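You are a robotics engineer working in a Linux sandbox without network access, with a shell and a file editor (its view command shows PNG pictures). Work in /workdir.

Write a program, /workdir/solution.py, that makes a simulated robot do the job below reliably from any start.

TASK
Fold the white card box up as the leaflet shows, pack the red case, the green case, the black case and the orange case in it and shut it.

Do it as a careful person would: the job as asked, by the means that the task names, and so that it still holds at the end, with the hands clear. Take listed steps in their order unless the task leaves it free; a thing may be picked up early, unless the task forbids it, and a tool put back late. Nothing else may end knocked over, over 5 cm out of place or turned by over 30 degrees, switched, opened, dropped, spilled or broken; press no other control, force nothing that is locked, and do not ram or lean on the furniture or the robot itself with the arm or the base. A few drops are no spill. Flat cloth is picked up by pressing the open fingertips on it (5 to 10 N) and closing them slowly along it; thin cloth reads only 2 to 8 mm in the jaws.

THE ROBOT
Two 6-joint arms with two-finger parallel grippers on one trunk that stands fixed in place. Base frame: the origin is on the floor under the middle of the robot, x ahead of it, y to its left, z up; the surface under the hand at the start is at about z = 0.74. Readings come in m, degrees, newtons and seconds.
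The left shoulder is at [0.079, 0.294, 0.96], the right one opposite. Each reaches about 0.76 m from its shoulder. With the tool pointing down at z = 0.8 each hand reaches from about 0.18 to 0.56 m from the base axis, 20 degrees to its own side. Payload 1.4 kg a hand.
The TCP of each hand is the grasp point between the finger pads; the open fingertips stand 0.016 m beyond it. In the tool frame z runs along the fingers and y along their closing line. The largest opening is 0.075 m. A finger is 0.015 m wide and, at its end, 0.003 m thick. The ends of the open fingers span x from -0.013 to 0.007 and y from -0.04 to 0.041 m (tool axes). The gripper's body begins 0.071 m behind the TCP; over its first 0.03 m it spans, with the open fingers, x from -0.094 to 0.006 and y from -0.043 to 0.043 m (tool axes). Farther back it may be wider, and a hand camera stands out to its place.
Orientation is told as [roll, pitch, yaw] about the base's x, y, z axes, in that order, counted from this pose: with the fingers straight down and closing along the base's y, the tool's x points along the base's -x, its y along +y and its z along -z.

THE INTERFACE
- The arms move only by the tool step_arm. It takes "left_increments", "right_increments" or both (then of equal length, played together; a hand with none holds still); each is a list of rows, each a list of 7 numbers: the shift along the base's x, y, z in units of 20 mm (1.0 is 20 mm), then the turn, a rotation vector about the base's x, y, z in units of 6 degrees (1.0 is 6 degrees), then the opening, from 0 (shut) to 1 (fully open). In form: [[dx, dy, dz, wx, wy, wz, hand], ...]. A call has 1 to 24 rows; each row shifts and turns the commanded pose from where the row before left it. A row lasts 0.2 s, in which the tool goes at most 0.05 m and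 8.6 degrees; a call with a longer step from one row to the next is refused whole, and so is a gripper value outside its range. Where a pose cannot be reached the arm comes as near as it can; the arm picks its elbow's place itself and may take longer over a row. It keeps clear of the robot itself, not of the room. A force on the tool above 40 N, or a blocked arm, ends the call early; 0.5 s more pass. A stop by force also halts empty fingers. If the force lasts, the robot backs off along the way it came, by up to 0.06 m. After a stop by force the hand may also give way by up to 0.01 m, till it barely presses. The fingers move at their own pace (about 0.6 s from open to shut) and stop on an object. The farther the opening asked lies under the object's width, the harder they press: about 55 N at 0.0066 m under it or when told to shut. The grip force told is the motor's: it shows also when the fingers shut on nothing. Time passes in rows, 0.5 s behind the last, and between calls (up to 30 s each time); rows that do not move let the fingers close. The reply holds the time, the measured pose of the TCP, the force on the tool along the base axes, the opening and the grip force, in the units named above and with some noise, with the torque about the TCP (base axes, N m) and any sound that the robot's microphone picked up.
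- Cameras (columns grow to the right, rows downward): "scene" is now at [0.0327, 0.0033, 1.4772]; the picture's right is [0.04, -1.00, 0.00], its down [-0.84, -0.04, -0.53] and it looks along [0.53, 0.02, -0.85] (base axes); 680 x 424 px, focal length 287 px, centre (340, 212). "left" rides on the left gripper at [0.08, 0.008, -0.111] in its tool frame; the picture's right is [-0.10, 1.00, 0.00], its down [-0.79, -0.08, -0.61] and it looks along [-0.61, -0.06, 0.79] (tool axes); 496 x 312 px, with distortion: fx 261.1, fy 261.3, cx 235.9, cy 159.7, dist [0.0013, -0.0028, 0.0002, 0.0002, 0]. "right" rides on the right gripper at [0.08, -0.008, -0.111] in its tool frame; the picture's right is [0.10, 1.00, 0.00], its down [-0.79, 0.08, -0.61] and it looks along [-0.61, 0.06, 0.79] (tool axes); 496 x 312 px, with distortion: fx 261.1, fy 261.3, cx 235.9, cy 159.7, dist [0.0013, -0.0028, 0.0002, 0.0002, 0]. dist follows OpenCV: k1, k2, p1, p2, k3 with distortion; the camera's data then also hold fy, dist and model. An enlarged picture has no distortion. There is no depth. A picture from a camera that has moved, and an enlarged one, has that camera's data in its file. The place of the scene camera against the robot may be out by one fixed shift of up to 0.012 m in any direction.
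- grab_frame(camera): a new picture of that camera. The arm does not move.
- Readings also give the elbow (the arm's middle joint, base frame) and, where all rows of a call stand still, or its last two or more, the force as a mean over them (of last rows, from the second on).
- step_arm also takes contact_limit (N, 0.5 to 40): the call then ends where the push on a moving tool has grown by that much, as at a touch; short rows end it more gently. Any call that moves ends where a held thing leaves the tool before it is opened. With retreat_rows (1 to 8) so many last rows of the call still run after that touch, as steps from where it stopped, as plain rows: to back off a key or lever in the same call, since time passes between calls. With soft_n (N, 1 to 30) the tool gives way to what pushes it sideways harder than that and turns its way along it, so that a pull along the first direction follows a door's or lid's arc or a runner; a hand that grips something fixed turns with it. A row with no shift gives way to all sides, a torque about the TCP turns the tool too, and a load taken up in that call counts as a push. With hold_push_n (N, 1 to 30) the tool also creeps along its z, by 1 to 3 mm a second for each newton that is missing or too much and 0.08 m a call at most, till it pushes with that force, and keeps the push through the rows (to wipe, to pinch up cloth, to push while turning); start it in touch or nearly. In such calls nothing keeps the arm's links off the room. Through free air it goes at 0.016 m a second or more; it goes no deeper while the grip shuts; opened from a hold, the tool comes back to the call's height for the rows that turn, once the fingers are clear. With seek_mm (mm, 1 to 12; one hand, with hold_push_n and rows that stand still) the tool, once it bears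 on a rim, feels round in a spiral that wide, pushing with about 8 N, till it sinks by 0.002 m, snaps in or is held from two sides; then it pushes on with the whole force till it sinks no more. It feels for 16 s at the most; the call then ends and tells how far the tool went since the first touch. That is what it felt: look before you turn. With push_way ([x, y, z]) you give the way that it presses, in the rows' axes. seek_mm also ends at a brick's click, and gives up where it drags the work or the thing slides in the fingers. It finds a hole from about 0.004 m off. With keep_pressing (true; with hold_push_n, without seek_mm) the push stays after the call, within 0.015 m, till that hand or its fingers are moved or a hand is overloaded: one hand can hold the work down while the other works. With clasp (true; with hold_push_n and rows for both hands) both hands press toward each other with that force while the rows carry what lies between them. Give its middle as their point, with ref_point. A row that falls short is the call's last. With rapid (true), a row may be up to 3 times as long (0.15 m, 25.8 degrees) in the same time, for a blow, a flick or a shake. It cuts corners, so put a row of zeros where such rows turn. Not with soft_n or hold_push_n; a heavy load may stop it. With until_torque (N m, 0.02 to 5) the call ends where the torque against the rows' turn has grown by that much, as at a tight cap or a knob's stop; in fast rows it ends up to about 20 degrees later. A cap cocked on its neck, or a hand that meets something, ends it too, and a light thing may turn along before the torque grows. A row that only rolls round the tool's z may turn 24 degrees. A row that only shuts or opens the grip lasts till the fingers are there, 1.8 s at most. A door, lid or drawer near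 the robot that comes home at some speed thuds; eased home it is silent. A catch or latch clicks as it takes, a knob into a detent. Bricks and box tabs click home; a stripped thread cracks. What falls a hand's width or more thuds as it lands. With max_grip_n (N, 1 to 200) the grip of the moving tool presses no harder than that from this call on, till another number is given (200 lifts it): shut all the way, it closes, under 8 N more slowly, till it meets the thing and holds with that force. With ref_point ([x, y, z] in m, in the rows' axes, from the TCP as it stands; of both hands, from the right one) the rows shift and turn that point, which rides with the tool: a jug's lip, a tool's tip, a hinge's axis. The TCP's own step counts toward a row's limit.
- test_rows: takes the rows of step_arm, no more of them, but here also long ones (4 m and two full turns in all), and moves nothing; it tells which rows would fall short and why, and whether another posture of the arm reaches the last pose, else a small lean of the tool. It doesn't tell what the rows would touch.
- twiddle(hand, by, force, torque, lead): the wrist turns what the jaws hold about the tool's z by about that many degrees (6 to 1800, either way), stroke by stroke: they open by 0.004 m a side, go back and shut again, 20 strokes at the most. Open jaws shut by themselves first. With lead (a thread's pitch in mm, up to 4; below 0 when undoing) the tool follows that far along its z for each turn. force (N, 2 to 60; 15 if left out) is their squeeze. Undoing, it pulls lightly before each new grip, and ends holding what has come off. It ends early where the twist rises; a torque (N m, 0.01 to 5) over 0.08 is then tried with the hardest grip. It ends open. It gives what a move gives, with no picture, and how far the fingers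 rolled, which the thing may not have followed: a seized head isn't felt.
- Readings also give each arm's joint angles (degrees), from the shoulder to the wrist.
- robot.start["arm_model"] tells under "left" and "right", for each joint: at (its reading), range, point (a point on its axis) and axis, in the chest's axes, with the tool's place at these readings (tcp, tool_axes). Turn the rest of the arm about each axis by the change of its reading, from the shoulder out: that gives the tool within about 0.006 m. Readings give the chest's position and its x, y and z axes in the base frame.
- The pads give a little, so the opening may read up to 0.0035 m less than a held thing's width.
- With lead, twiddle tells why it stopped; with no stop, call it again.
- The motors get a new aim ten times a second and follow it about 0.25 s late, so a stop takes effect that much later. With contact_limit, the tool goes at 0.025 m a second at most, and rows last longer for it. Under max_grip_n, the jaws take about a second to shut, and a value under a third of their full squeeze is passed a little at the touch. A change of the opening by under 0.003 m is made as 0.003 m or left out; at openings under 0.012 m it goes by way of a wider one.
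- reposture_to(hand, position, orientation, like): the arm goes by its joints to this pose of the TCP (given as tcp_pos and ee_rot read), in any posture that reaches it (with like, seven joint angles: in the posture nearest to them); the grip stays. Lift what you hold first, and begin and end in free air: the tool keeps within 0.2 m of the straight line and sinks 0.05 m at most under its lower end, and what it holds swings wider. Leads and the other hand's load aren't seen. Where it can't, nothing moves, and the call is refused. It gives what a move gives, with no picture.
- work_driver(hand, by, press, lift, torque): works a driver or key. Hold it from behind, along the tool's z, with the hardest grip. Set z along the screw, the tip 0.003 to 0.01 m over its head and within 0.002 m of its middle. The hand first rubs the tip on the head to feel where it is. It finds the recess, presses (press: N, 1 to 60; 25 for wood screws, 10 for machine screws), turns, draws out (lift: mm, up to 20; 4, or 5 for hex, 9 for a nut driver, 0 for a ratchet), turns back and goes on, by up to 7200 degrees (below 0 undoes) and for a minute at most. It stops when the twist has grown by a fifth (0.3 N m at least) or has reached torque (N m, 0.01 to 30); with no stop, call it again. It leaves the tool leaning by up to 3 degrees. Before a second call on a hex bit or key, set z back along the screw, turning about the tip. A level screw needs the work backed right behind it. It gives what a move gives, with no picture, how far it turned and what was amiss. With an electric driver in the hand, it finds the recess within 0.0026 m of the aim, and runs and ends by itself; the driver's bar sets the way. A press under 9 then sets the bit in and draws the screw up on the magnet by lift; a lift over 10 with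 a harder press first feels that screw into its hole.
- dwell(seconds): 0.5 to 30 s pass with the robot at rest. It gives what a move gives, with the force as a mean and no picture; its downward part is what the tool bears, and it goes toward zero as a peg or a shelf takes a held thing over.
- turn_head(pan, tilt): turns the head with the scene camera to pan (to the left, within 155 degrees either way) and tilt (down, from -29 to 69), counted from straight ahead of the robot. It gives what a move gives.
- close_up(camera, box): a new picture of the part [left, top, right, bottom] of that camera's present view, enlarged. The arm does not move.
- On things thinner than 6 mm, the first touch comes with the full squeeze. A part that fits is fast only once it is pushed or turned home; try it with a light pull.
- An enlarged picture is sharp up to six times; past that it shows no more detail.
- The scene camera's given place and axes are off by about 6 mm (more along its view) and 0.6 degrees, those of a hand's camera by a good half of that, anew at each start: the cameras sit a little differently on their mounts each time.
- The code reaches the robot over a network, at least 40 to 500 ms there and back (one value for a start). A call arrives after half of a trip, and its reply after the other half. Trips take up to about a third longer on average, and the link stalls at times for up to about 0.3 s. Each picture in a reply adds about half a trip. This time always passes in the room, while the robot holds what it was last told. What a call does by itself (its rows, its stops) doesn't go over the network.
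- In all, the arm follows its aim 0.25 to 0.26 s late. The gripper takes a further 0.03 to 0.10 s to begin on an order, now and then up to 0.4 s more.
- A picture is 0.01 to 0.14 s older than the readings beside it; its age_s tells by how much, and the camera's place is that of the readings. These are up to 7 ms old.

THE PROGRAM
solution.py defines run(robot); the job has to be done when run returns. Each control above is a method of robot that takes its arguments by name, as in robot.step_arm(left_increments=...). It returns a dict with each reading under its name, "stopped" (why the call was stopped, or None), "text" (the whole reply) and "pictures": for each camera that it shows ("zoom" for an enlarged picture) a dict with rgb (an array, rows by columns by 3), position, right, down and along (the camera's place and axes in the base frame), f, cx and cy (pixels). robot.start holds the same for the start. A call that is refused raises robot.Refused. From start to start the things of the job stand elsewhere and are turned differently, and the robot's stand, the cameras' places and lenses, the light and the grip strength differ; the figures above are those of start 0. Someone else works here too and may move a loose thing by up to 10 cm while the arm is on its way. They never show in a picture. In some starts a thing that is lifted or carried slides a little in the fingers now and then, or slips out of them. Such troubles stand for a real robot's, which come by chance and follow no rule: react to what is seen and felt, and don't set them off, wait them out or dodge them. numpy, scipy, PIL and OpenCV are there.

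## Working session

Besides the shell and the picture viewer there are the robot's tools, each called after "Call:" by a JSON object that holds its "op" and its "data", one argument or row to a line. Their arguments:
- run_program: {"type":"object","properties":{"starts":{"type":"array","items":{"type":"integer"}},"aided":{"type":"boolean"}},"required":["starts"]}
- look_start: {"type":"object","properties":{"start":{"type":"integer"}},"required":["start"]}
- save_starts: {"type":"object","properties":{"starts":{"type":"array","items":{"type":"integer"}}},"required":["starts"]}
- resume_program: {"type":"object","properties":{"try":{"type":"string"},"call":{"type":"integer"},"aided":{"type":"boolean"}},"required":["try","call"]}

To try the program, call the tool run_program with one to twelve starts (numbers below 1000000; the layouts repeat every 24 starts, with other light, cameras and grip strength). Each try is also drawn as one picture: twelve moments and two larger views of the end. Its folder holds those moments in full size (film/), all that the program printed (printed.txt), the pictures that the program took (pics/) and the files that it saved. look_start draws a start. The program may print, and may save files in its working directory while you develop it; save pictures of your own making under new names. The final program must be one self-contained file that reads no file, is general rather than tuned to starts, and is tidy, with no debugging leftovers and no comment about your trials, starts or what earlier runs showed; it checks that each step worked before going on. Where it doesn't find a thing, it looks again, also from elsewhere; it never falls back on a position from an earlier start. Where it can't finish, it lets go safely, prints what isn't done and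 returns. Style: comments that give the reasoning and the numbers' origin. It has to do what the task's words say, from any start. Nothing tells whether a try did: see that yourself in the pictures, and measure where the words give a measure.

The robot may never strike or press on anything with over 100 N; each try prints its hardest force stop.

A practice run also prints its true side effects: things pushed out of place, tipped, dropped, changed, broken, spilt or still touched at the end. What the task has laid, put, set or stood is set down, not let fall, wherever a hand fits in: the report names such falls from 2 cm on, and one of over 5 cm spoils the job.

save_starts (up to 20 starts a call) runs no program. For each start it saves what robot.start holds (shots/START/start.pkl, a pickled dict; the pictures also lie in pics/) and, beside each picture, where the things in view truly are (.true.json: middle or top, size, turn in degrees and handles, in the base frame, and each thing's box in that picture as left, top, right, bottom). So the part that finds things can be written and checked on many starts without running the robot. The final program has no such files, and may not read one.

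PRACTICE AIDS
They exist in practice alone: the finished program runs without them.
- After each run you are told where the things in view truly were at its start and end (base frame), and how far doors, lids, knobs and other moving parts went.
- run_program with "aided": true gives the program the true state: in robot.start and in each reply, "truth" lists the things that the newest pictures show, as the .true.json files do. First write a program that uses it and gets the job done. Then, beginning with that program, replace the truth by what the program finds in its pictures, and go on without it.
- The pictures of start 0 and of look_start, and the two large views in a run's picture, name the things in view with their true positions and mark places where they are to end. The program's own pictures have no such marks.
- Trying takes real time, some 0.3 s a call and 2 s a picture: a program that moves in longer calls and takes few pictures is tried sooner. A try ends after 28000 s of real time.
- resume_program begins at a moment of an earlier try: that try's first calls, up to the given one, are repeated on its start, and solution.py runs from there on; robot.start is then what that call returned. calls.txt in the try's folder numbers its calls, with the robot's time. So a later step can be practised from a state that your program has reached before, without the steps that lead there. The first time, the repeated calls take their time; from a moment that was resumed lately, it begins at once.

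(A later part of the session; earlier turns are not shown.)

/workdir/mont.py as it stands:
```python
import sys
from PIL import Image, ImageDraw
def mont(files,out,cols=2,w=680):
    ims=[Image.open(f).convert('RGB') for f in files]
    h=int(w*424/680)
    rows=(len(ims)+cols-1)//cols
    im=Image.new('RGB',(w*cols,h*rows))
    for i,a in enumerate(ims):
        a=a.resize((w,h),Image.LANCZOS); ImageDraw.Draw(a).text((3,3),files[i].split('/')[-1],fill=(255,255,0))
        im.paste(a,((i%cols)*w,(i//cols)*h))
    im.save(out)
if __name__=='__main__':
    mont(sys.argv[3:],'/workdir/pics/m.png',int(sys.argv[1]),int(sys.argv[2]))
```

View /workdir/pics/m.png

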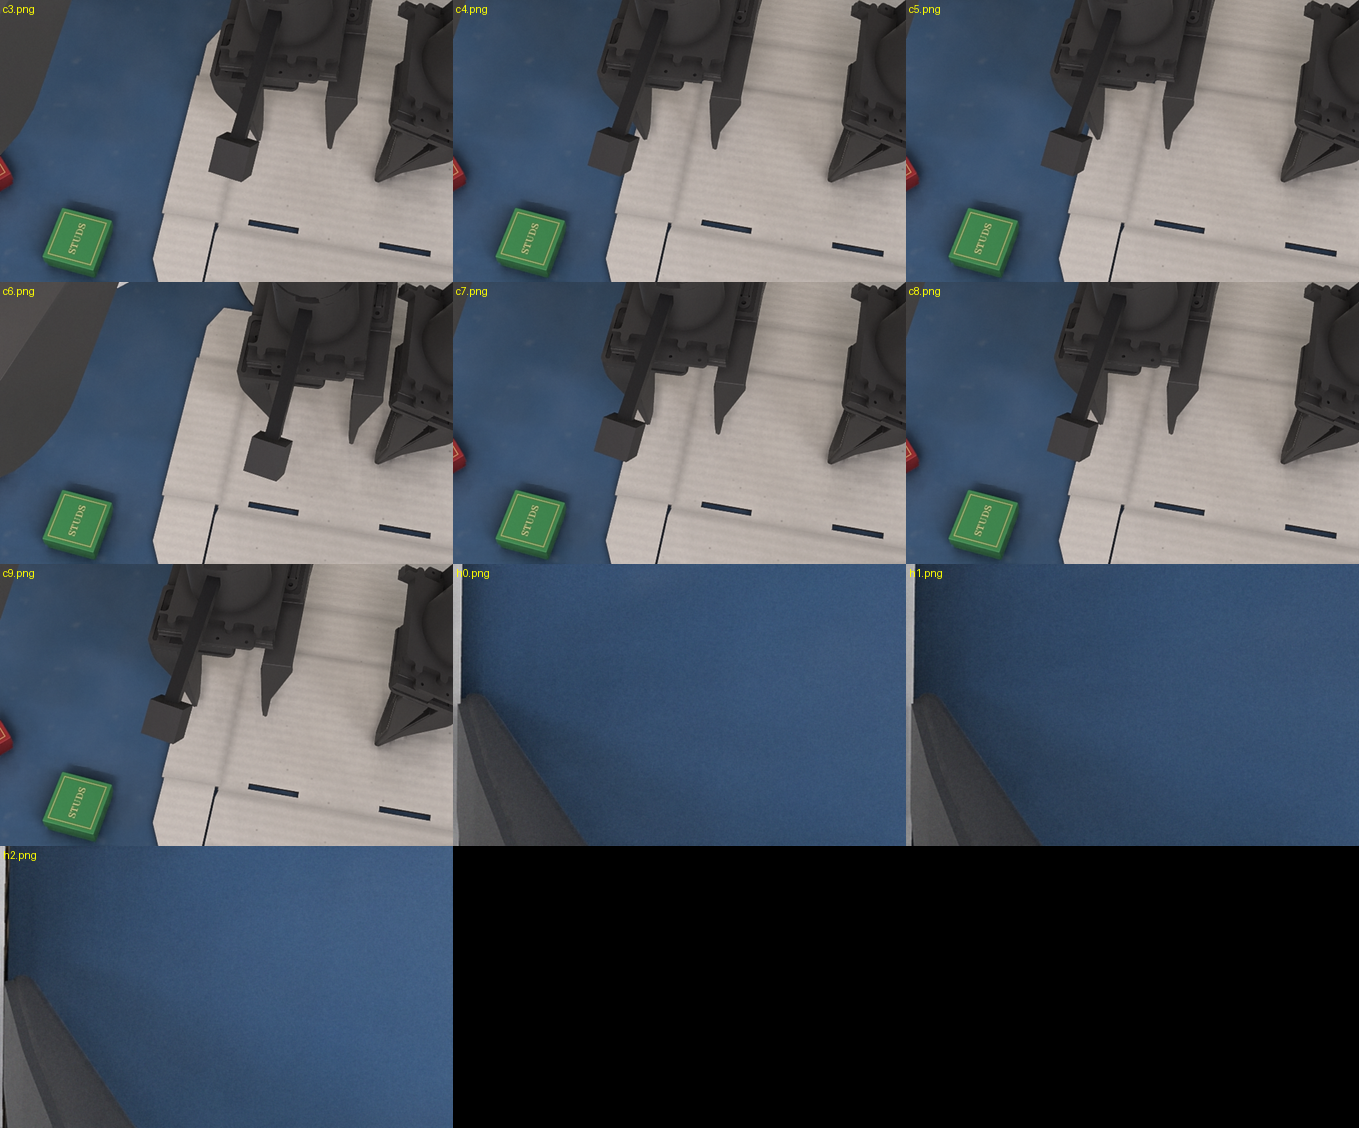

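```bash
cd /workdir; ls; ls src runs; cat mk.sh; wc -l src/*; cat src/a_kin.py src/b_move.py
```

```text
__pycache__
dev
mk.sh
mont.py
pics
runs
shots
solution.py
src
start0
runs:
001_start0
004_start0
005_start10
006_start11
007_start11
008_start11
009_start11
010_start11
011_start11
012_start11
013_start11
014_start11

src:
a_kin.py
b_move.py
c_see.py
d_cal.py
x1.py
z_dev.py
#!/bin/bash
cd /workdir/src; cat [a-w]_*.py z_dev.py $1.py > ../solution.py; python3 -m py_compile ../solution.py
  129 src/a_kin.py
  145 src/b_move.py
  171 src/c_see.py
  126 src/d_cal.py
   28 src/x1.py
   52 src/z_dev.py
  651 total
import cv2
import numpy as np
from scipy import ndimage as ndi
from scipy.optimize import least_squares
from scipy.spatial.transform import Rotation

rad, deg = np.radians, np.degrees
HANDS = ("left", "right")
SIDE = {"left": 1, "right": -1}
TABLE = 0.74


class Trouble(Exception):
    """A step that could not be done."""


# ---------------------------------------------------------------- geometry

def rot_x(a):
    c, s = np.cos(a), np.sin(a)
    return np.array([[1, 0, 0], [0, c, -s], [0, s, c]])


def rot_y(a):
    c, s = np.cos(a), np.sin(a)
    return np.array([[c, 0, s], [0, 1, 0], [-s, 0, c]])


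def rot_z(a):
    c, s = np.cos(a), np.sin(a)
    return np.array([[c, -s, 0], [s, c, 0], [0, 0, 1]])


def turn(vector):
    return cv2.Rodrigues(np.asarray(vector, float))[0]


def turn_vector(R):
    return Rotation.from_matrix(R).as_rotvec()


def unit(v):
    return np.asarray(v, float) / np.linalg.norm(v)


def wrap(a, period=2 * np.pi):
    return (a + period / 2) % period - period / 2


DOWN = np.diag([-1.0, 1.0, -1.0])


def from_angles(roll, pitch, yaw):
    """Tool axes for an orientation as the readings give it."""
    return rot_z(rad(yaw)) @ rot_y(rad(pitch)) @ rot_x(rad(roll)) @ DOWN


# ---------------------------------------------------------------- the arms
# Link lengths and joint ranges are those of robot.start["arm_model"], without its idle third
# joint. Poses in this program are those of the middle of the fingers' end, not of the TCP.

LOW = rad([-148, -88, 2, -88, 2, -118])
HIGH = rad([173, 118, 175, 88, 178, 118])
LEVEL = np.array([[0.0, 0, 1], [0, 1, 0], [-1, 0, 0]])   # tool axes of the straight wrist
TIP = np.array([0.001, 0, 0.016])                        # the fingers' end, from the TCP
WRIST = np.array([0.045, 0, 0.1823])                     # the fingers' end, from the wrist
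GAP = 0.075


def chain(hand, q):
    """Points and axes of the six joints, then place and axes of the fingers' end."""
    s = SIDE[hand]
    R1 = rot_z(-s * q[0])
    R2 = R1 @ rot_y(q[1])
    R3 = R2 @ rot_y(q[2] - np.pi / 2)
    R4 = R3 @ rot_y(q[3])
    R5 = R4 @ rot_z(s * (q[4] - np.pi / 2))
    R = R5 @ rot_x(-s * q[5]) @ LEVEL
    points = np.cumsum([[0.06, 0.3 * s, 0.96], R1 @ [0.02, 0, 0], R2 @ [0, 0, 0.264],
                        R3 @ [0.245, 0, 0.06], R4 @ [0.074, 0, 0], [0, 0, 0]], axis=0)
    axes = np.array([[0, 0, -s], R1[:, 1], R1[:, 1], R1[:, 1], s * R4[:, 2], -s * R5[:, 0]])
    return points, axes, points[5] + R @ WRIST, R


def forward(hand, q):
    return chain(hand, q)[2:]


def inverse(hand, p, R):
    """Joint angles with the elbow up, or None where the arm is too short."""
    s = SIDE[hand]
    w = p - R @ WRIST - [0.06, 0.3 * s, 0.96]
    swing = np.arctan2(w[1], w[0])
    M = rot_z(-swing) @ R @ LEVEL.T
    pitch = np.arctan2(-M[2, 0], M[0, 0])
    out, up = np.hypot(w[0], w[1]) - 0.02 - 0.074 * np.cos(pitch), w[2] + 0.074 * np.sin(pitch)
    upper, fore = 0.264, np.hypot(0.245, 0.06)
    c = (out ** 2 + up ** 2 - upper ** 2 - fore ** 2) / (2 * upper * fore)
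    if abs(c) > 1:
        return None
    bend = np.arccos(c)
    shoulder = np.arctan2(out, up) - np.arctan2(fore * np.sin(bend), upper + fore * c)
    elbow = bend + np.arctan2(0.06, 0.245)
    return np.array([-s * swing, shoulder, elbow, pitch - shoulder - elbow + np.pi / 2,
                     np.pi / 2 + s * np.arcsin(np.clip(M[1, 0], -1, 1)),
                     -s * np.arctan2(-M[1, 2], M[1, 1])])


def spare(hand, p, R):
    """Degrees left to the nearest joint limit; a nearly straight elbow counts as one."""
    q = inverse(hand, p, R)
    if q is None:
        return -90.0
    return deg(min((q - LOW).min(), (HIGH - q).min(), q[2] - rad(22)))


def jacobian(hand, q):
    points, axes, p, _ = chain(hand, q)
    return np.cross(axes, p - points).T


def sag(hand, q):
    """The two wrist hinges give 0.8 degrees per N m under the gripper's weight."""
    points, axes, _, R = chain(hand, q)
    out = np.zeros(6)
    for j in (3, 4):
        lever = 1.05 * (points[5] - points[j]) + 0.7 * 0.07 * R[:, 2]
        out[j] = rad(0.8) * axes[j] @ np.cross(lever, [0, 0, -9.81])
    return out


# ---------------------------------------------------------------- motion

STIFFNESS = np.array([80.0, 80, 80, 10, 10, 10])        # N m per radian, from pressing on a table
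FRICTION = rad([0.25, 0.62, 0.40, 0.25, 0.35, 0.35])    # how far a moving joint trails its command


class Way:
    """A waypoint: place and axes of the fingers' end, opening (m), push on the work (N)."""

    def __init__(self, p=None, R=None, gap=None, push=(0, 0, 0)):
        self.p = None if p is None else np.array(p, float)
        self.R, self.gap, self.push = R, gap, np.array(push, float)

    def after(self, last):
        return Way(last.p if self.p is None else self.p, last.R if self.R is None else self.R,
                   last.gap if self.gap is None else self.gap, self.push)

    def toward(self, other, t):
        return Way(self.p + t * (other.p - self.p), turn(t * turn_vector(other.R @ self.R.T)) @ self.R,
                   self.gap + t * (other.gap - self.gap), self.push + t * (other.push - self.push))


class Arm:
    """One arm: where it truly is, and the commands that bring it to a true pose."""

    def __init__(self, hand, reply):
        self.hand = hand
        self.offset = np.zeros(6)      # true joint angles less their readings
        self.droop = np.zeros(6)       # readings less commands, apart from friction
        self.read(reply)
        self.restart()

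    def read(self, reply):
        R = from_angles(*reply[self.hand + "_ee_rot"])
        self.told = (np.array(reply[self.hand + "_tcp_pos"]) + R @ TIP, R)
        self.q = inverse(self.hand, *self.told)
        if self.q is None:
            self.q = rad(np.delete(reply[self.hand + "_joint angles"], 2))
        self.gap = reply[self.hand + "_opening"]
        self.force = np.array(reply[self.hand + "_wrist_force"])

    def restart(self):
        """At the start and after a stop the robot's command is the pose that it reads."""
        self.command, self.q_command = self.told, self.q.copy()
        self.q_aim, self.way = self.q.copy(), np.zeros(6)
        self.goal = Way(*self.pose(), min(self.gap, GAP))

    def pose(self):
        return forward(self.hand, self.q + self.offset + sag(self.hand, self.q))

    def reading_for(self, p, R):
        q = inverse(self.hand, p, R)
        if q is None or (q < LOW).any() or (q > HIGH).any():
            raise Trouble(f"the {self.hand} hand can't reach {np.round(p, 3)}")
        return q - self.offset - sag(self.hand, q)

    def row(self, goal):
        """The row that leads on to goal, with friction and the wanted push allowed for."""
        q = self.reading_for(goal.p, goal.R)
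        self.way = np.clip(self.way + (q - self.q_aim) / rad(0.15), -1, 1)
        self.q_aim, self.goal = q, goal
        load = jacobian(self.hand, q).T @ goal.push / STIFFNESS
        return self.row_to(q + self.way * FRICTION - self.droop + load)

    def row_to(self, q):
        self.q_command = np.clip(q, LOW + 0.005, HIGH - 0.005)
        (p0, R0), (p, R) = self.command, forward(self.hand, self.q_command)
        self.command = (p, R)
        shift, spin = (p - R @ TIP) - (p0 - R0 @ TIP), turn_vector(R @ R0.T)
        return [*(shift / 0.02).tolist(), *(deg(spin) / 6).tolist(), float(np.clip(self.goal.gap / GAP, 0, 1))]

    def miss(self):
        return self.pose()[0] - self.goal.p

    def load(self):
        """The force on the fingers' end, from how far the joints are bent off their command."""
        torque = STIFFNESS * (self.q - self.q_command - self.droop + self.way * FRICTION)
        weight = 1 / (STIFFNESS * FRICTION)
        return np.linalg.lstsq(jacobian(self.hand, self.q).T * weight[:, None], torque * weight, rcond=None)[0]


class Body:
    """Both arms, moved together along waypoints."""

    def __init__(self, robot):
        self.robot = robot
        self.arm = {h: Arm(h, robot.start) for h in HANDS}

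    def send(self, rows, **options):
        count = len(next(iter(rows.values())))
        size = int(np.ceil(count / np.ceil(count / 24)))
        for i in range(0, count, size):
            reply = self.robot.step_arm(**{h + "_increments": r[i:i + size] for h, r in rows.items()}, **options)
            self.reply = reply
            for arm in self.arm.values():
                arm.read(reply)
            if reply["stopped"]:
                for h in rows:
                    self.arm[h].restart()
                raise Trouble(f"a move was stopped: {reply['stopped']}")

    def move(self, paths, step=0.015, spin=5.0, rest=0, **options):
        """Straight lines through each hand's waypoints, step (m) and spin (degrees) a row at most."""
        paths = {h: [p] if isinstance(p, Way) else p for h, p in paths.items()}
        last = {h: self.arm[h].goal for h in paths}
        goals = {h: [] for h in paths}
        for i in range(max(map(len, paths.values()))):
            ends = {h: p[i].after(last[h]) if i < len(p) else last[h] for h, p in paths.items()}
            count = max(max(np.linalg.norm(e.p - last[h].p) / step,
                            deg(np.linalg.norm(turn_vector(e.R @ last[h].R.T))) / spin,
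                            np.linalg.norm(e.push - last[h].push) / 3,
                            abs(e.gap - last[h].gap) / 0.025, 1) for h, e in ends.items())
            count = int(np.ceil(count - 1e-6))
            for h, e in ends.items():
                goals[h] += [last[h].toward(e, (k + 1) / count) for k in range(count)]
            last = ends
        for h in paths:
            for g in goals[h]:
                self.arm[h].reading_for(g.p, g.R)
        self.send({h: [self.arm[h].row(g) for g in goals[h] + goals[h][-1:] * rest] for h in paths}, **options)

    def travel(self, paths, **options):
        """A brisk move through free air; the miss at its end tells how the arm droops."""
        self.move(paths, step=0.03, spin=6.0, **options)
        for h in paths:
            arm = self.arm[h]
            arm.droop += 0.35 * np.clip(arm.q - arm.q_aim, -0.03, 0.03)

    def settle(self, hands, within=0.0015, tries=3):
        """Take up what is left of the miss, in free air."""
        for _ in range(tries):
            rows = {}
            for h in hands:
                arm = self.arm[h]
                if np.linalg.norm(arm.miss()) > within:
                    error = arm.q_aim - arm.q
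                    way = np.where(abs(error) > rad(0.2), np.sign(error), arm.way)
                    q = arm.q_command + np.where(way * arm.way < 0, (way - arm.way) * FRICTION * 0.8, 0)
                    arm.way = way
                    rows[h] = [arm.row_to(q + np.where(abs(error) > rad(0.12), 0.8 * error, 0))]
            if not rows:
                return
            self.send(rows)
```

```bash
cd /workdir; cat src/c_see.py src/d_cal.py src/z_dev.py; cat src/x1.py
```

```text
# ---------------------------------------------------------------- the box
# Box frame: origin on the table under the middle of the floor, x toward the lid, y to the left,
# z up. The outline is the left half of the flat blank in mm, measured on an enlarged picture.

HALF = np.array([
    (-151.5, 0), (-151.5, 30.2), (-154.6, 32), (-154.6, 63), (-151.5, 65.5), (-151.5, 80.8), (-111.5, 84),
    (-104.7, 84), (-104.7, 87), (-58.5, 87), (-58.5, 90), (-113, 90), (-113, 117.8), (-93.3, 127.5),
    (-58.5, 127.5), (-58.5, 129.5), (58.5, 129.5), (58.5, 127.5), (89, 127.5), (108.8, 117.6), (108.8, 90),
    (58.5, 90), (58.5, 86.5), (104.7, 86.5), (104.7, 82.5), (111.5, 82.5), (112.3, 88.7), (116.5, 95.2),
    (125, 103), (135.5, 109.8), (149, 116.6), (197, 116.6), (210.3, 82.5), (216.5, 82.5), (216.5, 77.3),
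    (251.3, 65), (251.3, 0)]) / 1000
OUTLINE = np.vstack([HALF, (HALF * [1, -1])[-2:0:-1]])
CARD = 0.002      # height of the flat card's upper face


def rim_points(polygon, step=0.004, shortest=0.008, trim=0.003):
    """Points along a polygon's sides, and the outward normals there."""
    x, y = polygon.T
    sense = np.sign(np.sum(x * np.roll(y, -1) - y * np.roll(x, -1)))
    points, normals = [], []
    for a, b in zip(polygon, np.roll(polygon, -1, 0)):
        length = np.linalg.norm(b - a)
        if length >= shortest:
            t = (b - a) / length
            for s in np.linspace(trim, length - trim, int((length - 2 * trim) / step) + 1):
                points.append(a + t * s)
                normals.append(sense * np.array([t[1], -t[0]]))
    return np.array(points), np.array(normals)


def blank_rim():
    """The blank's rim against the table, without the narrow slits beside the ears."""
    p, n = rim_points(OUTLINE)
    keep = ~((abs(abs(p[:, 1]) - 0.088) < 0.004) & (abs(n[:, 1]) > 0.9) & (p[:, 0] < 0.11))
    return np.c_[p, np.full(len(p), CARD)][keep], np.c_[n, np.zeros(len(n))][keep]


class Frame:
    """A place and turn on the table."""

    def __init__(self, x, y, yaw):
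        self.x, self.y, self.yaw = x, y, wrap(yaw)
        self.origin, self.R = np.array([x, y, TABLE]), rot_z(yaw)

    def __call__(self, *point):
        return self.origin + np.asarray(point[0] if len(point) == 1 else point, float) @ self.R.T

    def local(self, point):
        return (np.asarray(point) - self.origin) @ self.R

    def __repr__(self):
        return f"({self.x:.4f}, {self.y:.4f}, {deg(self.yaw):.1f} deg)"


# ---------------------------------------------------------------- pictures

class View:
    """A picture and the camera that took it."""

    def __init__(self, picture):
        self.rgb = picture["rgb"]
        self.smooth = cv2.GaussianBlur(self.rgb.astype(np.float32), (0, 0), 0.7)
        self.place = np.array(picture["position"], float)
        u, _, v = np.linalg.svd(np.array([picture["right"], picture["down"], picture["along"]]).T)
        self.axes = u @ v
        self.f = np.array([picture["f"], picture.get("fy", picture["f"])])
        self.centre = np.array([picture["cx"], picture["cy"]])
        self.dist = picture.get("dist")

    def pixel(self, points, place=None, axes=None):
        d = (np.asarray(points) - (self.place if place is None else place)) @ (self.axes if axes is None else axes)
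        depth = np.maximum(d[..., 2], 1e-3)
        x, y = d[..., 0] / depth, d[..., 1] / depth
        if self.dist is not None:
            k1, k2, p1, p2, k3 = self.dist
            r = np.minimum(x * x + y * y, 2.0)
            g = 1 + r * (k1 + r * (k2 + r * k3))
            x, y = x * g + 2 * p1 * x * y + p2 * (r + 2 * x * x), y * g + p1 * (r + 2 * y * y) + 2 * p2 * x * y
        return np.stack([x, y], -1) * self.f + self.centre

    def inside(self, uv, border=4):
        return ((uv > border) & (uv < np.array(self.rgb.shape[1::-1]) - border)).all(-1)

    def colour(self, uv):
        uv = (uv - 0.5).astype(np.float32)
        return cv2.remap(self.smooth, uv[..., 0], uv[..., 1], cv2.INTER_LINEAR)

    def top_view(self, x, y, z):
        """The picture laid on a level grid; what lies outside it is black."""
        X, Y = np.meshgrid(x, y, indexing="ij")
        return self.colour(self.pixel(np.stack([X, Y, np.full_like(X, z)], -1)))

    def rim(self, points, normals, reach):
        """Seek the step from card to table across each rim point: found?, pixel, pixel normal."""
        uv = self.pixel(points)
        along = self.pixel(points + 0.001 * np.cross(normals, [0, 0, 1.0])) - uv
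        n = along[:, ::-1] * [1, -1]
        n /= np.linalg.norm(n, axis=1)[:, None] + 1e-9
        n *= np.sign((n * (self.pixel(points + 0.001 * normals) - uv)).sum(1))[:, None]
        t = np.arange(-reach - 3, reach + 3.01, 0.5)
        profile = self.colour(uv[:, None] + n[:, None] * t[None, :, None])
        drop = np.zeros(profile.shape[:2])
        drop[:, 2:-2] = profile[:, :-4, 0] - profile[:, 4:, 0]
        valid = drop * (blueness(np.roll(profile, -6, 1)) > 0.12)
        valid[:, :6] = valid[:, -6:] = 0
        k, i = np.clip(valid.argmax(1), 1, len(t) - 2), np.arange(len(uv))
        a, b, c = drop[i, k - 1], drop[i, k], drop[i, k + 1]
        peak = t[k] + 0.5 * np.clip(0.5 * (a - c) / np.minimum(a - 2 * b + c, -1e-6), -1, 1)
        return self.inside(uv) & (valid[i, k] > 12), uv + n * peak[:, None], n


def blueness(rgb):
    """About 0.35 on the blue table and near 0 on card, arms and walls."""
    return (rgb[..., 2] - rgb[..., 0]) / (rgb[..., 2] + rgb[..., 0] + 10)


def find_blank(view):
    """Slide and turn the outline over a top view: card inside it, table around it."""
    cell = 0.004
    x, y = np.arange(-0.05, 1.0, cell), np.arange(-0.65, 0.65, cell)
    top = view.top_view(x, y, TABLE + CARD)
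    table = blueness(top) > 0.17
    card = ~table & (top[..., 0] > 2.0 * np.median(top[table][:, 0]))
    seen = card.astype(np.float32) - table
    half, best = 68, (-1, None)
    for yaw in rad(np.arange(0, 360, 3)):
        shape = np.zeros((2 * half + 1,) * 2, np.uint8)
        corners = (OUTLINE - [0.05, 0]) @ rot_z(yaw)[:2, :2].T / cell + half
        cv2.fillPoly(shape, [np.round(corners[:, ::-1] * 16).astype(np.int32)], 1, shift=4)
        ring = cv2.dilate(shape, np.ones((7, 7), np.uint8)) - shape
        band = shape - cv2.erode(shape, np.ones((7, 7), np.uint8))
        pattern = (0.2 * shape / shape.sum() + 0.4 * band / band.sum() - 0.4 * ring / ring.sum()).astype(np.float32)
        _, score, _, (j, i) = cv2.minMaxLoc(cv2.matchTemplate(seen, pattern, cv2.TM_CCORR))
        if score > best[0]:
            best = (score, Frame(x[i + half] - 0.05 * np.cos(yaw), y[j + half] - 0.05 * np.sin(yaw), yaw))
    return best


def fit_camera(view, frame, reaches):
    """Move the view's camera till the blank's rim fits; gives the number of points that agree."""
    points, normals = blank_rim()
    points, normals = frame(points), normals @ frame.R.T
    for reach in reaches:
        found, uv, n = view.rim(points, normals, reach)
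        if found.sum() < 30:
            return 0

        def misses(x):
            seen = view.pixel(points[found], view.place + x[:3], turn(x[3:]) @ view.axes)
            return np.r_[((seen - uv[found]) * n[found]).sum(1), x[:3] / 0.02, x[3:] / 0.1]

        fit = least_squares(misses, np.zeros(6), loss="cauchy", f_scale=max(0.4, reach / 6), x_scale=0.01)
        view.place, view.axes = view.place + fit.x[:3], turn(fit.x[3:]) @ view.axes
    view.spread = np.linalg.inv(fit.jac.T @ fit.jac) * 0.4 ** 2
    return int((abs(fit.fun[:-6]) < 0.7).sum())


def finger_apex(view, guess):
    """The outermost point of a dark fingertip that stands before the white card."""
    scale = view.f[0] / 261
    x0, y0 = np.maximum(guess - 26 * scale, 0).astype(int)
    x1, y1 = (guess + 26 * scale).astype(int)
    grey = cv2.resize(view.smooth[y0:y1, x0:x1].mean(2), None, fx=4, fy=4, interpolation=cv2.INTER_CUBIC)
    dark, light = np.percentile(grey, [3, 70])
    parts, _ = ndi.label(grey < (dark + light) / 2)
    rows, columns = np.nonzero(parts == np.bincount(parts[-1], minlength=2)[1:].argmax() + 1)
    if len(rows) == 0 or light < 1.6 * dark:
        return None
    return np.array([x0 + (columns[rows < rows.min() + 6 * scale].mean() + 0.5) / 4, y0 + rows.min() / 4])


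# ---------------------------------------------------------------- finding one's place

APEX = np.array([[0.006, 0.0385, -0.0005], [0.006, -0.0385, -0.0005]])   # open fingertips in a hand picture
PARK = {h: (np.array([0.27, 0.40 * SIDE[h], 0.93]), DOWN) for h in HANDS}


class Eyes(Body):
    """The body with its cameras, and the calibration of both on the flat blank."""

    def __init__(self, robot):
        super().__init__(robot)
        self.mount = {}
        for h in HANDS:
            view, (p, R) = View(robot.start["pictures"][h]), self.arm[h].told
            self.mount[h] = ((view.place - p) @ R, R.T @ view.axes)
        self.scene_error = np.zeros(6)
        self.overview = self.corrected(View(robot.start["pictures"]["scene"]), "scene")

    def corrected(self, view, camera):
        if camera == "scene":
            view.place = view.place + self.scene_error[:3]
            view.axes = turn(self.scene_error[3:]) @ view.axes
        else:
            p, R = self.arm[camera].pose()
            view.place, view.axes = p + R @ self.mount[camera][0], R @ self.mount[camera][1]
        return view

    def look(self, camera, box=None):
        if box is None:
            picture = self.robot.grab_frame(camera=camera)["pictures"][camera]
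        else:
            picture = self.robot.close_up(camera=camera, box=[int(b) for b in box])["pictures"]["zoom"]
        view = self.corrected(View(picture), camera)
        if camera == "scene" and box is None:
            self.overview = view
        return view

    def look_at(self, points, border=6):
        """An enlarged scene picture that holds these points."""
        uv = self.overview.pixel(np.atleast_2d(points))
        size = np.array(self.overview.rgb.shape[1::-1])
        middle, half = (uv.min(0) + uv.max(0)) / 2, (uv.max(0) - uv.min(0)) / 2 + border
        half = size * min(max((half / size).max(), 1 / 12), 0.5)
        middle = np.clip(middle, half, size - half)
        return self.look("scene", np.r_[middle - half, middle + half])

    def park(self, hands=HANDS):
        self.travel({h: Way(*PARK[h]) for h in hands})

    def calibrate(self):
        """Joint offsets, camera mounts and the blank's place, from views of the flat blank."""
        score, frame = find_blank(self.look("scene"))
        print('blank', score, frame)
        scene = self.look_at(frame(np.c_[OUTLINE, np.zeros(len(OUTLINE))]), 10)
        told = (scene.place, scene.axes)
        print('scene', fit_camera(scene, frame, (14, 8, 4, 3)))
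        shots, tips = [], {}
        for h in HANDS:
            s = SIDE[h]
            middle = frame(0.03, 0, 0)
            for i, (yaw, pitch, roll, height) in enumerate([(-30, -10, 0, .10), (0, -5, 22, .12), (20, -22, -10, .11), (-45, -25, -15, .13), (-85, -10, 0, .11), (-70, -5, 25, .13), (-40, 12, 0, .12)]):
                R = from_angles(s * roll, pitch, s * yaw)
                sight = R @ self.mount[h][1] @ unit([0, -0.2, 1])
                eye = middle + sight * (height + 0.12) / sight[2]
                p = eye - R @ self.mount[h][0]
                toward = unit([0.06 - p[0], 0.3 * s - p[1], 0])
                while spare(h, p, R) < 8 and np.linalg.norm(p[:2] - middle[:2]) < 0.2:
                    p = p + 0.01 * toward
                if spare(h, p, R) < 8:
                    continue
                self.travel({h: Way(p, R, GAP)})
                view = self.look(h)
                count = fit_camera(view, frame, (30, 15, 8, 4, 3))
                print(h, i, count, p, self.arm[h].miss() * 1000)
                if count > 60:
                    shots.append((h, self.arm[h].q, self.arm[h].way.copy(), frame.local(view.place), frame.R.T @ view.axes, view.spread))
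                if h not in tips:
                    view = self.look(h, (140, 100, 340, 225))
                    p, R = self.arm[h].pose()
                    found = [finger_apex(view, uv) for uv in view.pixel(p + APEX @ R.T)]
                    if all(uv is not None for uv in found):
                        tips[h] = (np.array(found) - view.centre) / view.f
            self.park([h])
        self.raw = (shots, tips, dict(self.mount), frame)
        x = solve_calibration(shots, tips, self.mount, frame)
        for h, part in zip(HANDS, x[:24].reshape(2, 12)):
            self.arm[h].offset = part[:6]
            self.mount[h] = (self.mount[h][0] + part[6:9], turn(part[9:]) @ self.mount[h][1])
            self.arm[h].goal = Way(*self.arm[h].pose(), self.arm[h].goal.gap)
        self.box = Frame(*x[24:27])
        place, axes = self.box(frame.local(scene.place)), self.box.R @ frame.R.T @ scene.axes
        self.scene_error = np.r_[place - told[0], turn_vector(axes @ told[1].T)]
        print('box', self.box, 'scene', self.scene_error[:3] * 1000, deg(self.scene_error[3:]))


def solve_calibration(shots, tips, mounts, frame):
    def misses(x, raw=False):
        box, out, plain = Frame(*x[24:27]), [], []
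        parts = dict(zip(HANDS, x[:24].reshape(2, 12)))
        eye = {h: (mounts[h][0] + parts[h][6:9], turn(parts[h][9:]) @ mounts[h][1]) for h in HANDS}
        for (h, q, way, place, axes, _), weight in zip(shots, weights):
            p, R = forward(h, q + parts[h][:6] + sag(h, q))
            miss = np.r_[p + R @ eye[h][0] - box(place), turn_vector(R @ eye[h][1] @ (box.R @ axes).T)]
            out.append(weight @ miss)
            plain.append(np.r_[miss[:3] * 1000, deg(miss[3:])])
        for h, seen in tips.items():
            d = (APEX - eye[h][0]) @ eye[h][1]
            out.append((d[:, :2] / d[:, 2:] - seen).ravel() / 0.002)
        if raw:
            return np.array(plain), out[len(shots):]
        prior = np.r_[np.full(6, 0.03), np.full(3, 0.004), np.full(3, 0.007)]
        return np.r_[np.concatenate(out), x[:24] / np.r_[prior, prior]]

    weights = []
    for h, q, _, place, _, spread in shots:
        points, axes, _, _ = chain(h, q)
        play = np.c_[np.cross(axes, frame(place) - points), axes].T * rad([0.15, 0.08, 0.08, 0.1, 0.1, 0.1])
        weights.append(np.linalg.cholesky(np.linalg.inv(spread + play @ play.T + np.diag([3e-4] * 3 + [1e-3] * 3) ** 2)).T)
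    fit = least_squares(misses, np.r_[np.zeros(24), frame.x, frame.y, frame.yaw], loss="soft_l1", f_scale=2, x_scale=0.01)
    plain, tip = misses(fit.x, True)
    print('cal rms', plain.std(0), tip)
    for part in fit.x[:24].reshape(2, 12):
        print('  ', deg(part[:6]), part[6:9] * 1000, deg(part[9:]))
    return fit.x


import pickle, glob, sys
from PIL import Image
np.set_printoptions(precision=2, suppress=True, linewidth=200)
class Tap:
    def __init__(s, robot, n=0):
        s._r = robot; s.n = n; s.start = robot.start; s.Refused = robot.Refused; s.truth = robot.start.get('truth'); s.t = 0
    def __getattr__(s, name):
        f = getattr(s._r, name)
        def g(**k):
            s.n += 1
            r = f(**k)
            if r.get('pictures'): s.truth = r.get('truth')
            s.t = r.get('time', s.t)
            return r
        return g
def checkpoint(j, name):
    d = {k: v for k, v in j.__dict__.items() if k != 'robot'}
    pickle.dump((j.robot.n, plainify(d)), open(f'ck_{name}.pkl', 'wb')); print('CK', name, j.robot.n, j.robot.t)
def plainify(o):
    if type(o).__name__ in ('Arm', 'Way', 'Frame', 'View'): return {'__c': type(o).__name__, 'd': plainify(o.__dict__)}
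    if isinstance(o, dict): return {k: plainify(v) for k, v in o.items()}
    if isinstance(o, (list, tuple)): return type(o)(plainify(v) for v in o)
    return o
def revive(o):
    if isinstance(o, dict) and '__c' in o:
        c = globals()[o['__c']]; x = c.__new__(c); x.__dict__.update(revive(o['d'])); return x
    if isinstance(o, dict): return {k: revive(v) for k, v in o.items()}
    if isinstance(o, (list, tuple)): return type(o)(revive(v) for v in o)
    return o
def restore(cls, robot, run, name):
    n, d = pickle.load(open(glob.glob(f'/workdir/runs/{run:03d}_*/ck_{name}.pkl')[0], 'rb'))
    j = cls.__new__(cls); j.__dict__.update(revive(d)); j.robot = Tap(robot, n); return j
def state(j):
    t = j.robot.truth or []
    sh = lambda n: ''.join(w[0] for w in n[15:].split()) + ('' if n[15:] != 'left side' else '')
    return ' '.join(f"{sh(o['name'])}={o['now']:.0f}" for o in t if 'now' in o and 'box' in o['name']) + ' ' + str([(o['centre'], o['yaw'] + 90, o['tilt']) for o in t if o['name'] == 'white card box'])
def snap(j, name, at=(0, 0, .02), r=.1, cam='scene'):
    v = j.look_at(j.box(np.array(at) + np.array([[r, r, 0], [-r, -r, 0], [r, -r, 0], [-r, r, 0]]) * [.6, 1, 1]), 0) if cam == 'scene' else j.look(cam)
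    Image.fromarray(v.rgb).save(name + '.png')
    pickle.dump(plainify(dict(view=v, box=j.box, truth=j.robot.truth, arm=j.arm)), open(name + '.pkl', 'wb'))
    print(name, j.robot.t, state(j)); return v
def tell(j, tag, hs=HANDS):
    print(tag, *[f"{h[0]}: {j.box.local(j.arm[h].pose()[0])*1000} miss{j.arm[h].miss()@j.box.R*1000} load{j.arm[h].load()@j.box.R} gap{j.arm[h].gap*1000:.1f}" for h in hs])
def W(j, p, rpy=None, gap=None, push=(0, 0, 0), off=(0, 0, 0)):
    R = j.box.R @ (from_angles(*rpy) if len(np.shape(rpy)) == 1 else rpy)
    return Way(j.box(np.array(p) / 1000) - R @ np.array(off) / 1000, R, None if gap is None else gap / 1000, j.box.R @ np.array(push, float))
def ang(j, name, at=(0, 0, .02), r=.05, save=None):
    v = j.look_at(j.box(np.array(at) + np.array([[r, r, 0], [-r, -r, 0]])), 0)
    if save: Image.fromarray(v.rgb).save(save + '.png')
    return ([o['now'] for o in j.robot.truth if o['name'] == 'white card box ' + name] or [None])[0]
def run(robot):
    j = restore(Eyes, robot, 9, 'cal')
    RR = (25, 0, 0)
    def L(v, z, push=(0, 0, 0), t=4): return W(j, (0, v, z - 1.7), (-t, 0, 0), 50, push, (0, 25, 0))
    def sn(n, pic=True):
        p, R = j.arm['left'].pose(); p1 = j.box.local(p + R @ [0, .025, 0]) * 1000
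        a = ang(j, 'left side', (0, .09, .02), save=n if pic else None)
        print(n, j.robot.t, p1, j.arm['left'].load() @ j.box.R, a, [(o['centre'], o['tilt']) for o in j.robot.truth if o['name'] == 'white card box']); return a
    j.travel({'right': W(j, (0, -20, 40), RR, 0), 'left': L(140, 40)})
    j.move({'right': [W(j, (0, -20, 2), RR, 0), W(j, (0, -20, 1), RR, 0, (0, 0, -18))]}, step=.01)
    for k, (t, f) in enumerate(((2, 7), (2, 12), (6, 12), (10, 12))):
        j.move({'left': [L(140, 30, t=t), L(138, 0, t=t), L(138, -1, (0, 0, -2), t)]}, step=.01)
        j.move({'left': L(126, 0, (0, -f, -3), t)}, step=.003)
        if k == 0: Image.fromarray(j.look('left', (280, 100, 362, 152)).rgb).save('h0.png')
        j.move({'left': [L(126, 0, (0, -f, 0), t), L(126, 6, (0, -f, 2.5), t)]}, step=.003); sn(f'a{k}', False)
        if k == 0: Image.fromarray(j.look('left', (280, 100, 362, 152)).rgb).save('h1.png')
        j.move({'left': [L(124, 14, (0, -f, 2.5), t)]}, step=.004); r = sn(f'b{k}', False)
        if k == 0: Image.fromarray(j.look('left', (280, 100, 362, 152)).rgb).save('h2.png')
        if r > 10: break
        j.move({'left': L(140, 30, t=t)})
    else: return
    j.move({'left': [L(116, 22, (0, -5, 0)), L(95, 28, (0, -3, 0)), L(80, 28, (0, -2, 0))]}, step=.005); sn('c3')
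    j.move({'left': L(120, 22)}, step=.01); sn('c4')
    j.robot.dwell(seconds=10); sn('c5')
    j.move({'left': [L(84, 22), L(60, 22, (0, -2, -2))]}, step=.008); sn('c6')
    j.move({'left': [L(84, 25), L(115, 24)]}, step=.01); sn('c7')
    j.robot.dwell(seconds=20); sn('c8')
    j.robot.dwell(seconds=30); sn('c9')
```

View /workdir/start0/pics/000_scene.png

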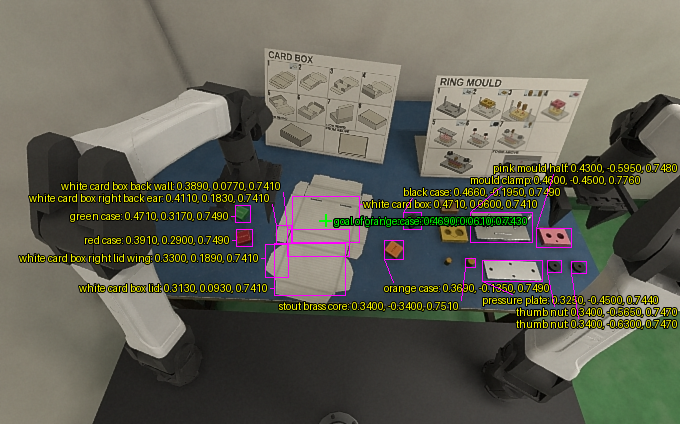

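```bash
cd /workdir; ls runs/014_start11 runs/014_start11/* | head -80; cat runs/014_start11/printed.txt; ls pics shots/11 shots/11/pics
```

```text
runs/014_start11/c3.png
runs/014_start11/c4.png
runs/014_start11/c5.png
runs/014_start11/c6.png
runs/014_start11/c7.png
runs/014_start11/c8.png
runs/014_start11/c9.png
runs/014_start11/calls.txt
runs/014_start11/film.png
runs/014_start11/h0.png
runs/014_start11/h1.png
runs/014_start11/h2.png
runs/014_start11/printed.txt
runs/014_start11/solution.py

runs/014_start11:
c3.png
c4.png
c5.png
c6.png
c7.png
c8.png
c9.png
calls.txt
film
film.png
h0.png
h1.png
h2.png
pics
printed.txt
solution.py

runs/014_start11/film:
00_44s.png
01_51s.png
02_51s.png
03_58s.png
04_64s.png
05_78s.png
06_78s.png
07_83s.png
08_104s.png
09_135s.png
10_135s.png
11_135s.png

runs/014_start11/pics:
051_zoom.json
051_zoom.png
053_zoom.json
053_zoom.png
054_zoom.json
054_zoom.png
056_zoom.json
056_zoom.png
057_zoom.json
057_zoom.png
060_zoom.json
060_zoom.png
062_zoom.json
062_zoom.png
065_zoom.json
065_zoom.png
067_zoom.json
067_zoom.png
070_zoom.json
070_zoom.png
073_zoom.json
073_zoom.png
076_zoom.json
076_zoom.png
a0 59.2 [  1.33 123.79   4.12] [ 0.    6.51 -1.65] 5.8 [([0.408, -0.022, 0.741], 0)]
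b0 61.0 [  1.5  122.97  10.44] [ 0.21  6.57 -3.15] 14.0 [([0.408, -0.022, 0.741], 0)]
c3 64.4 [ 1.71 64.89 28.47] [-0.17 -0.34  0.52] 0.1 [([0.408, -0.022, 0.741], 0)]
c4 66.5 [ -0.48 117.03  19.22] [-0.28 -0.42  1.1 ] 0.1 [([0.408, -0.022, 0.741], 0)]
c5 77.6 [ -0.48 117.03  19.22] [-0.28 -0.42  1.1 ] 0.1 [([0.408, -0.022, 0.741], 0)]
c6 80.3 [ 0.8  49.55 15.95] [ 0.06  0.17 -0.42] 0.1 [([0.408, -0.022, 0.741], 0)]
c7 82.8 [ -2.65 114.28  19.93] [-0.3  -0.38 -0.89] 0.1 [([0.408, -0.022, 0.741], 0)]
c8 103.9 [ -2.65 114.28  19.93] [-0.3  -0.38 -0.89] 0.1 [([0.408, -0.022, 0.741], 0)]
c9 135.0 [ -2.65 114.28  19.93] [-0.3  -0.38 -0.89] 0.1 [([0.408, -0.022, 0.741], 0)]
pics:
leaf.png
m.png
starts.png

shots/11:
pics
start.pkl

shots/11/pics:
000_left.json
000_left.png
000_left.true.json
000_right.json
000_right.png
000_right.true.json
000_scene.json
000_scene.png
000_scene.true.json
```

View /workdir/pics/leaf.png

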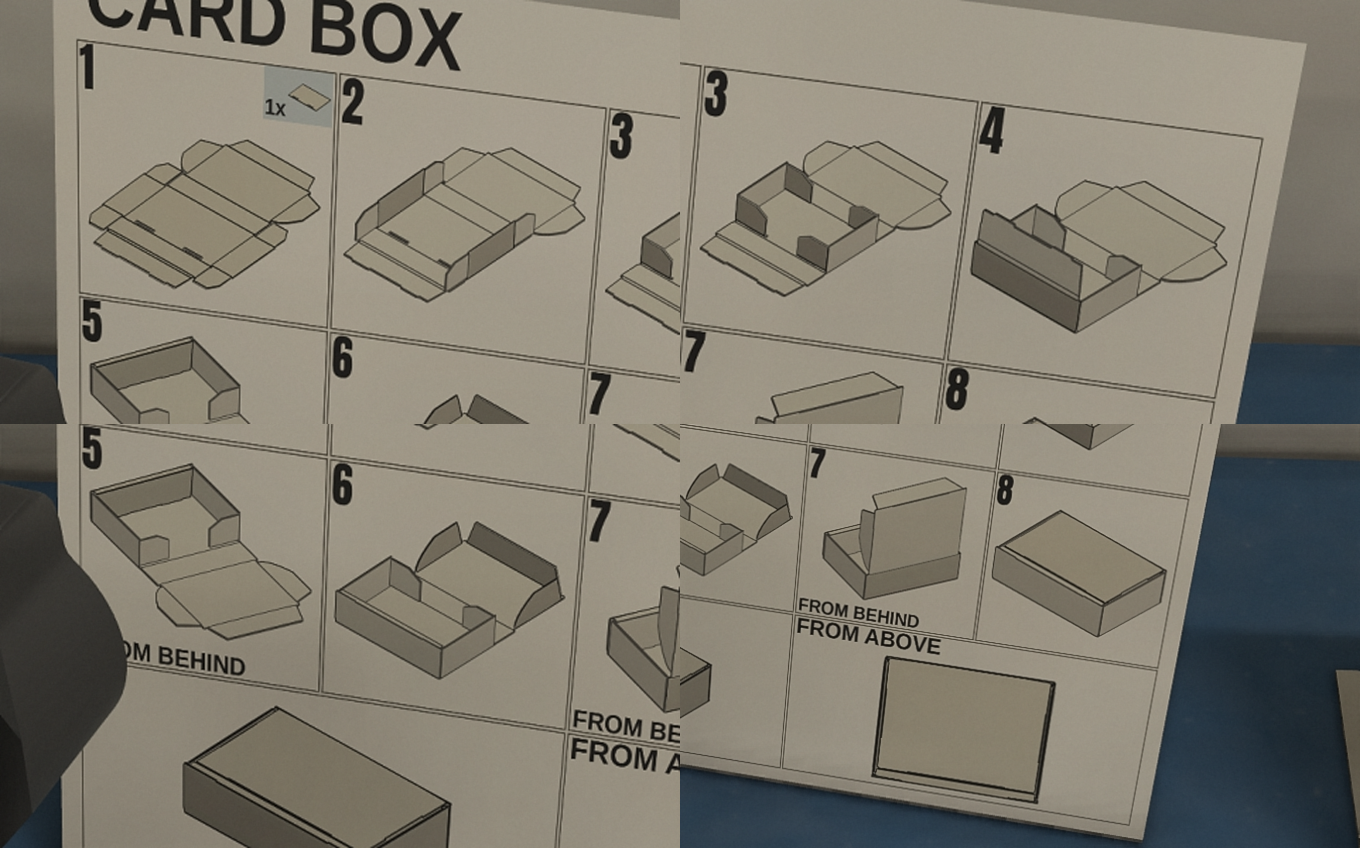

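```bash
cd /workdir; python3 mont.py 3 500 runs/014_start11/h0.png runs/014_start11/h1.png runs/014_start11/h2.png runs/014_start11/film/03_58s.png runs/014_start11/film/04_64s.png runs/014_start11/c3.png
```

```text
(no output)
```

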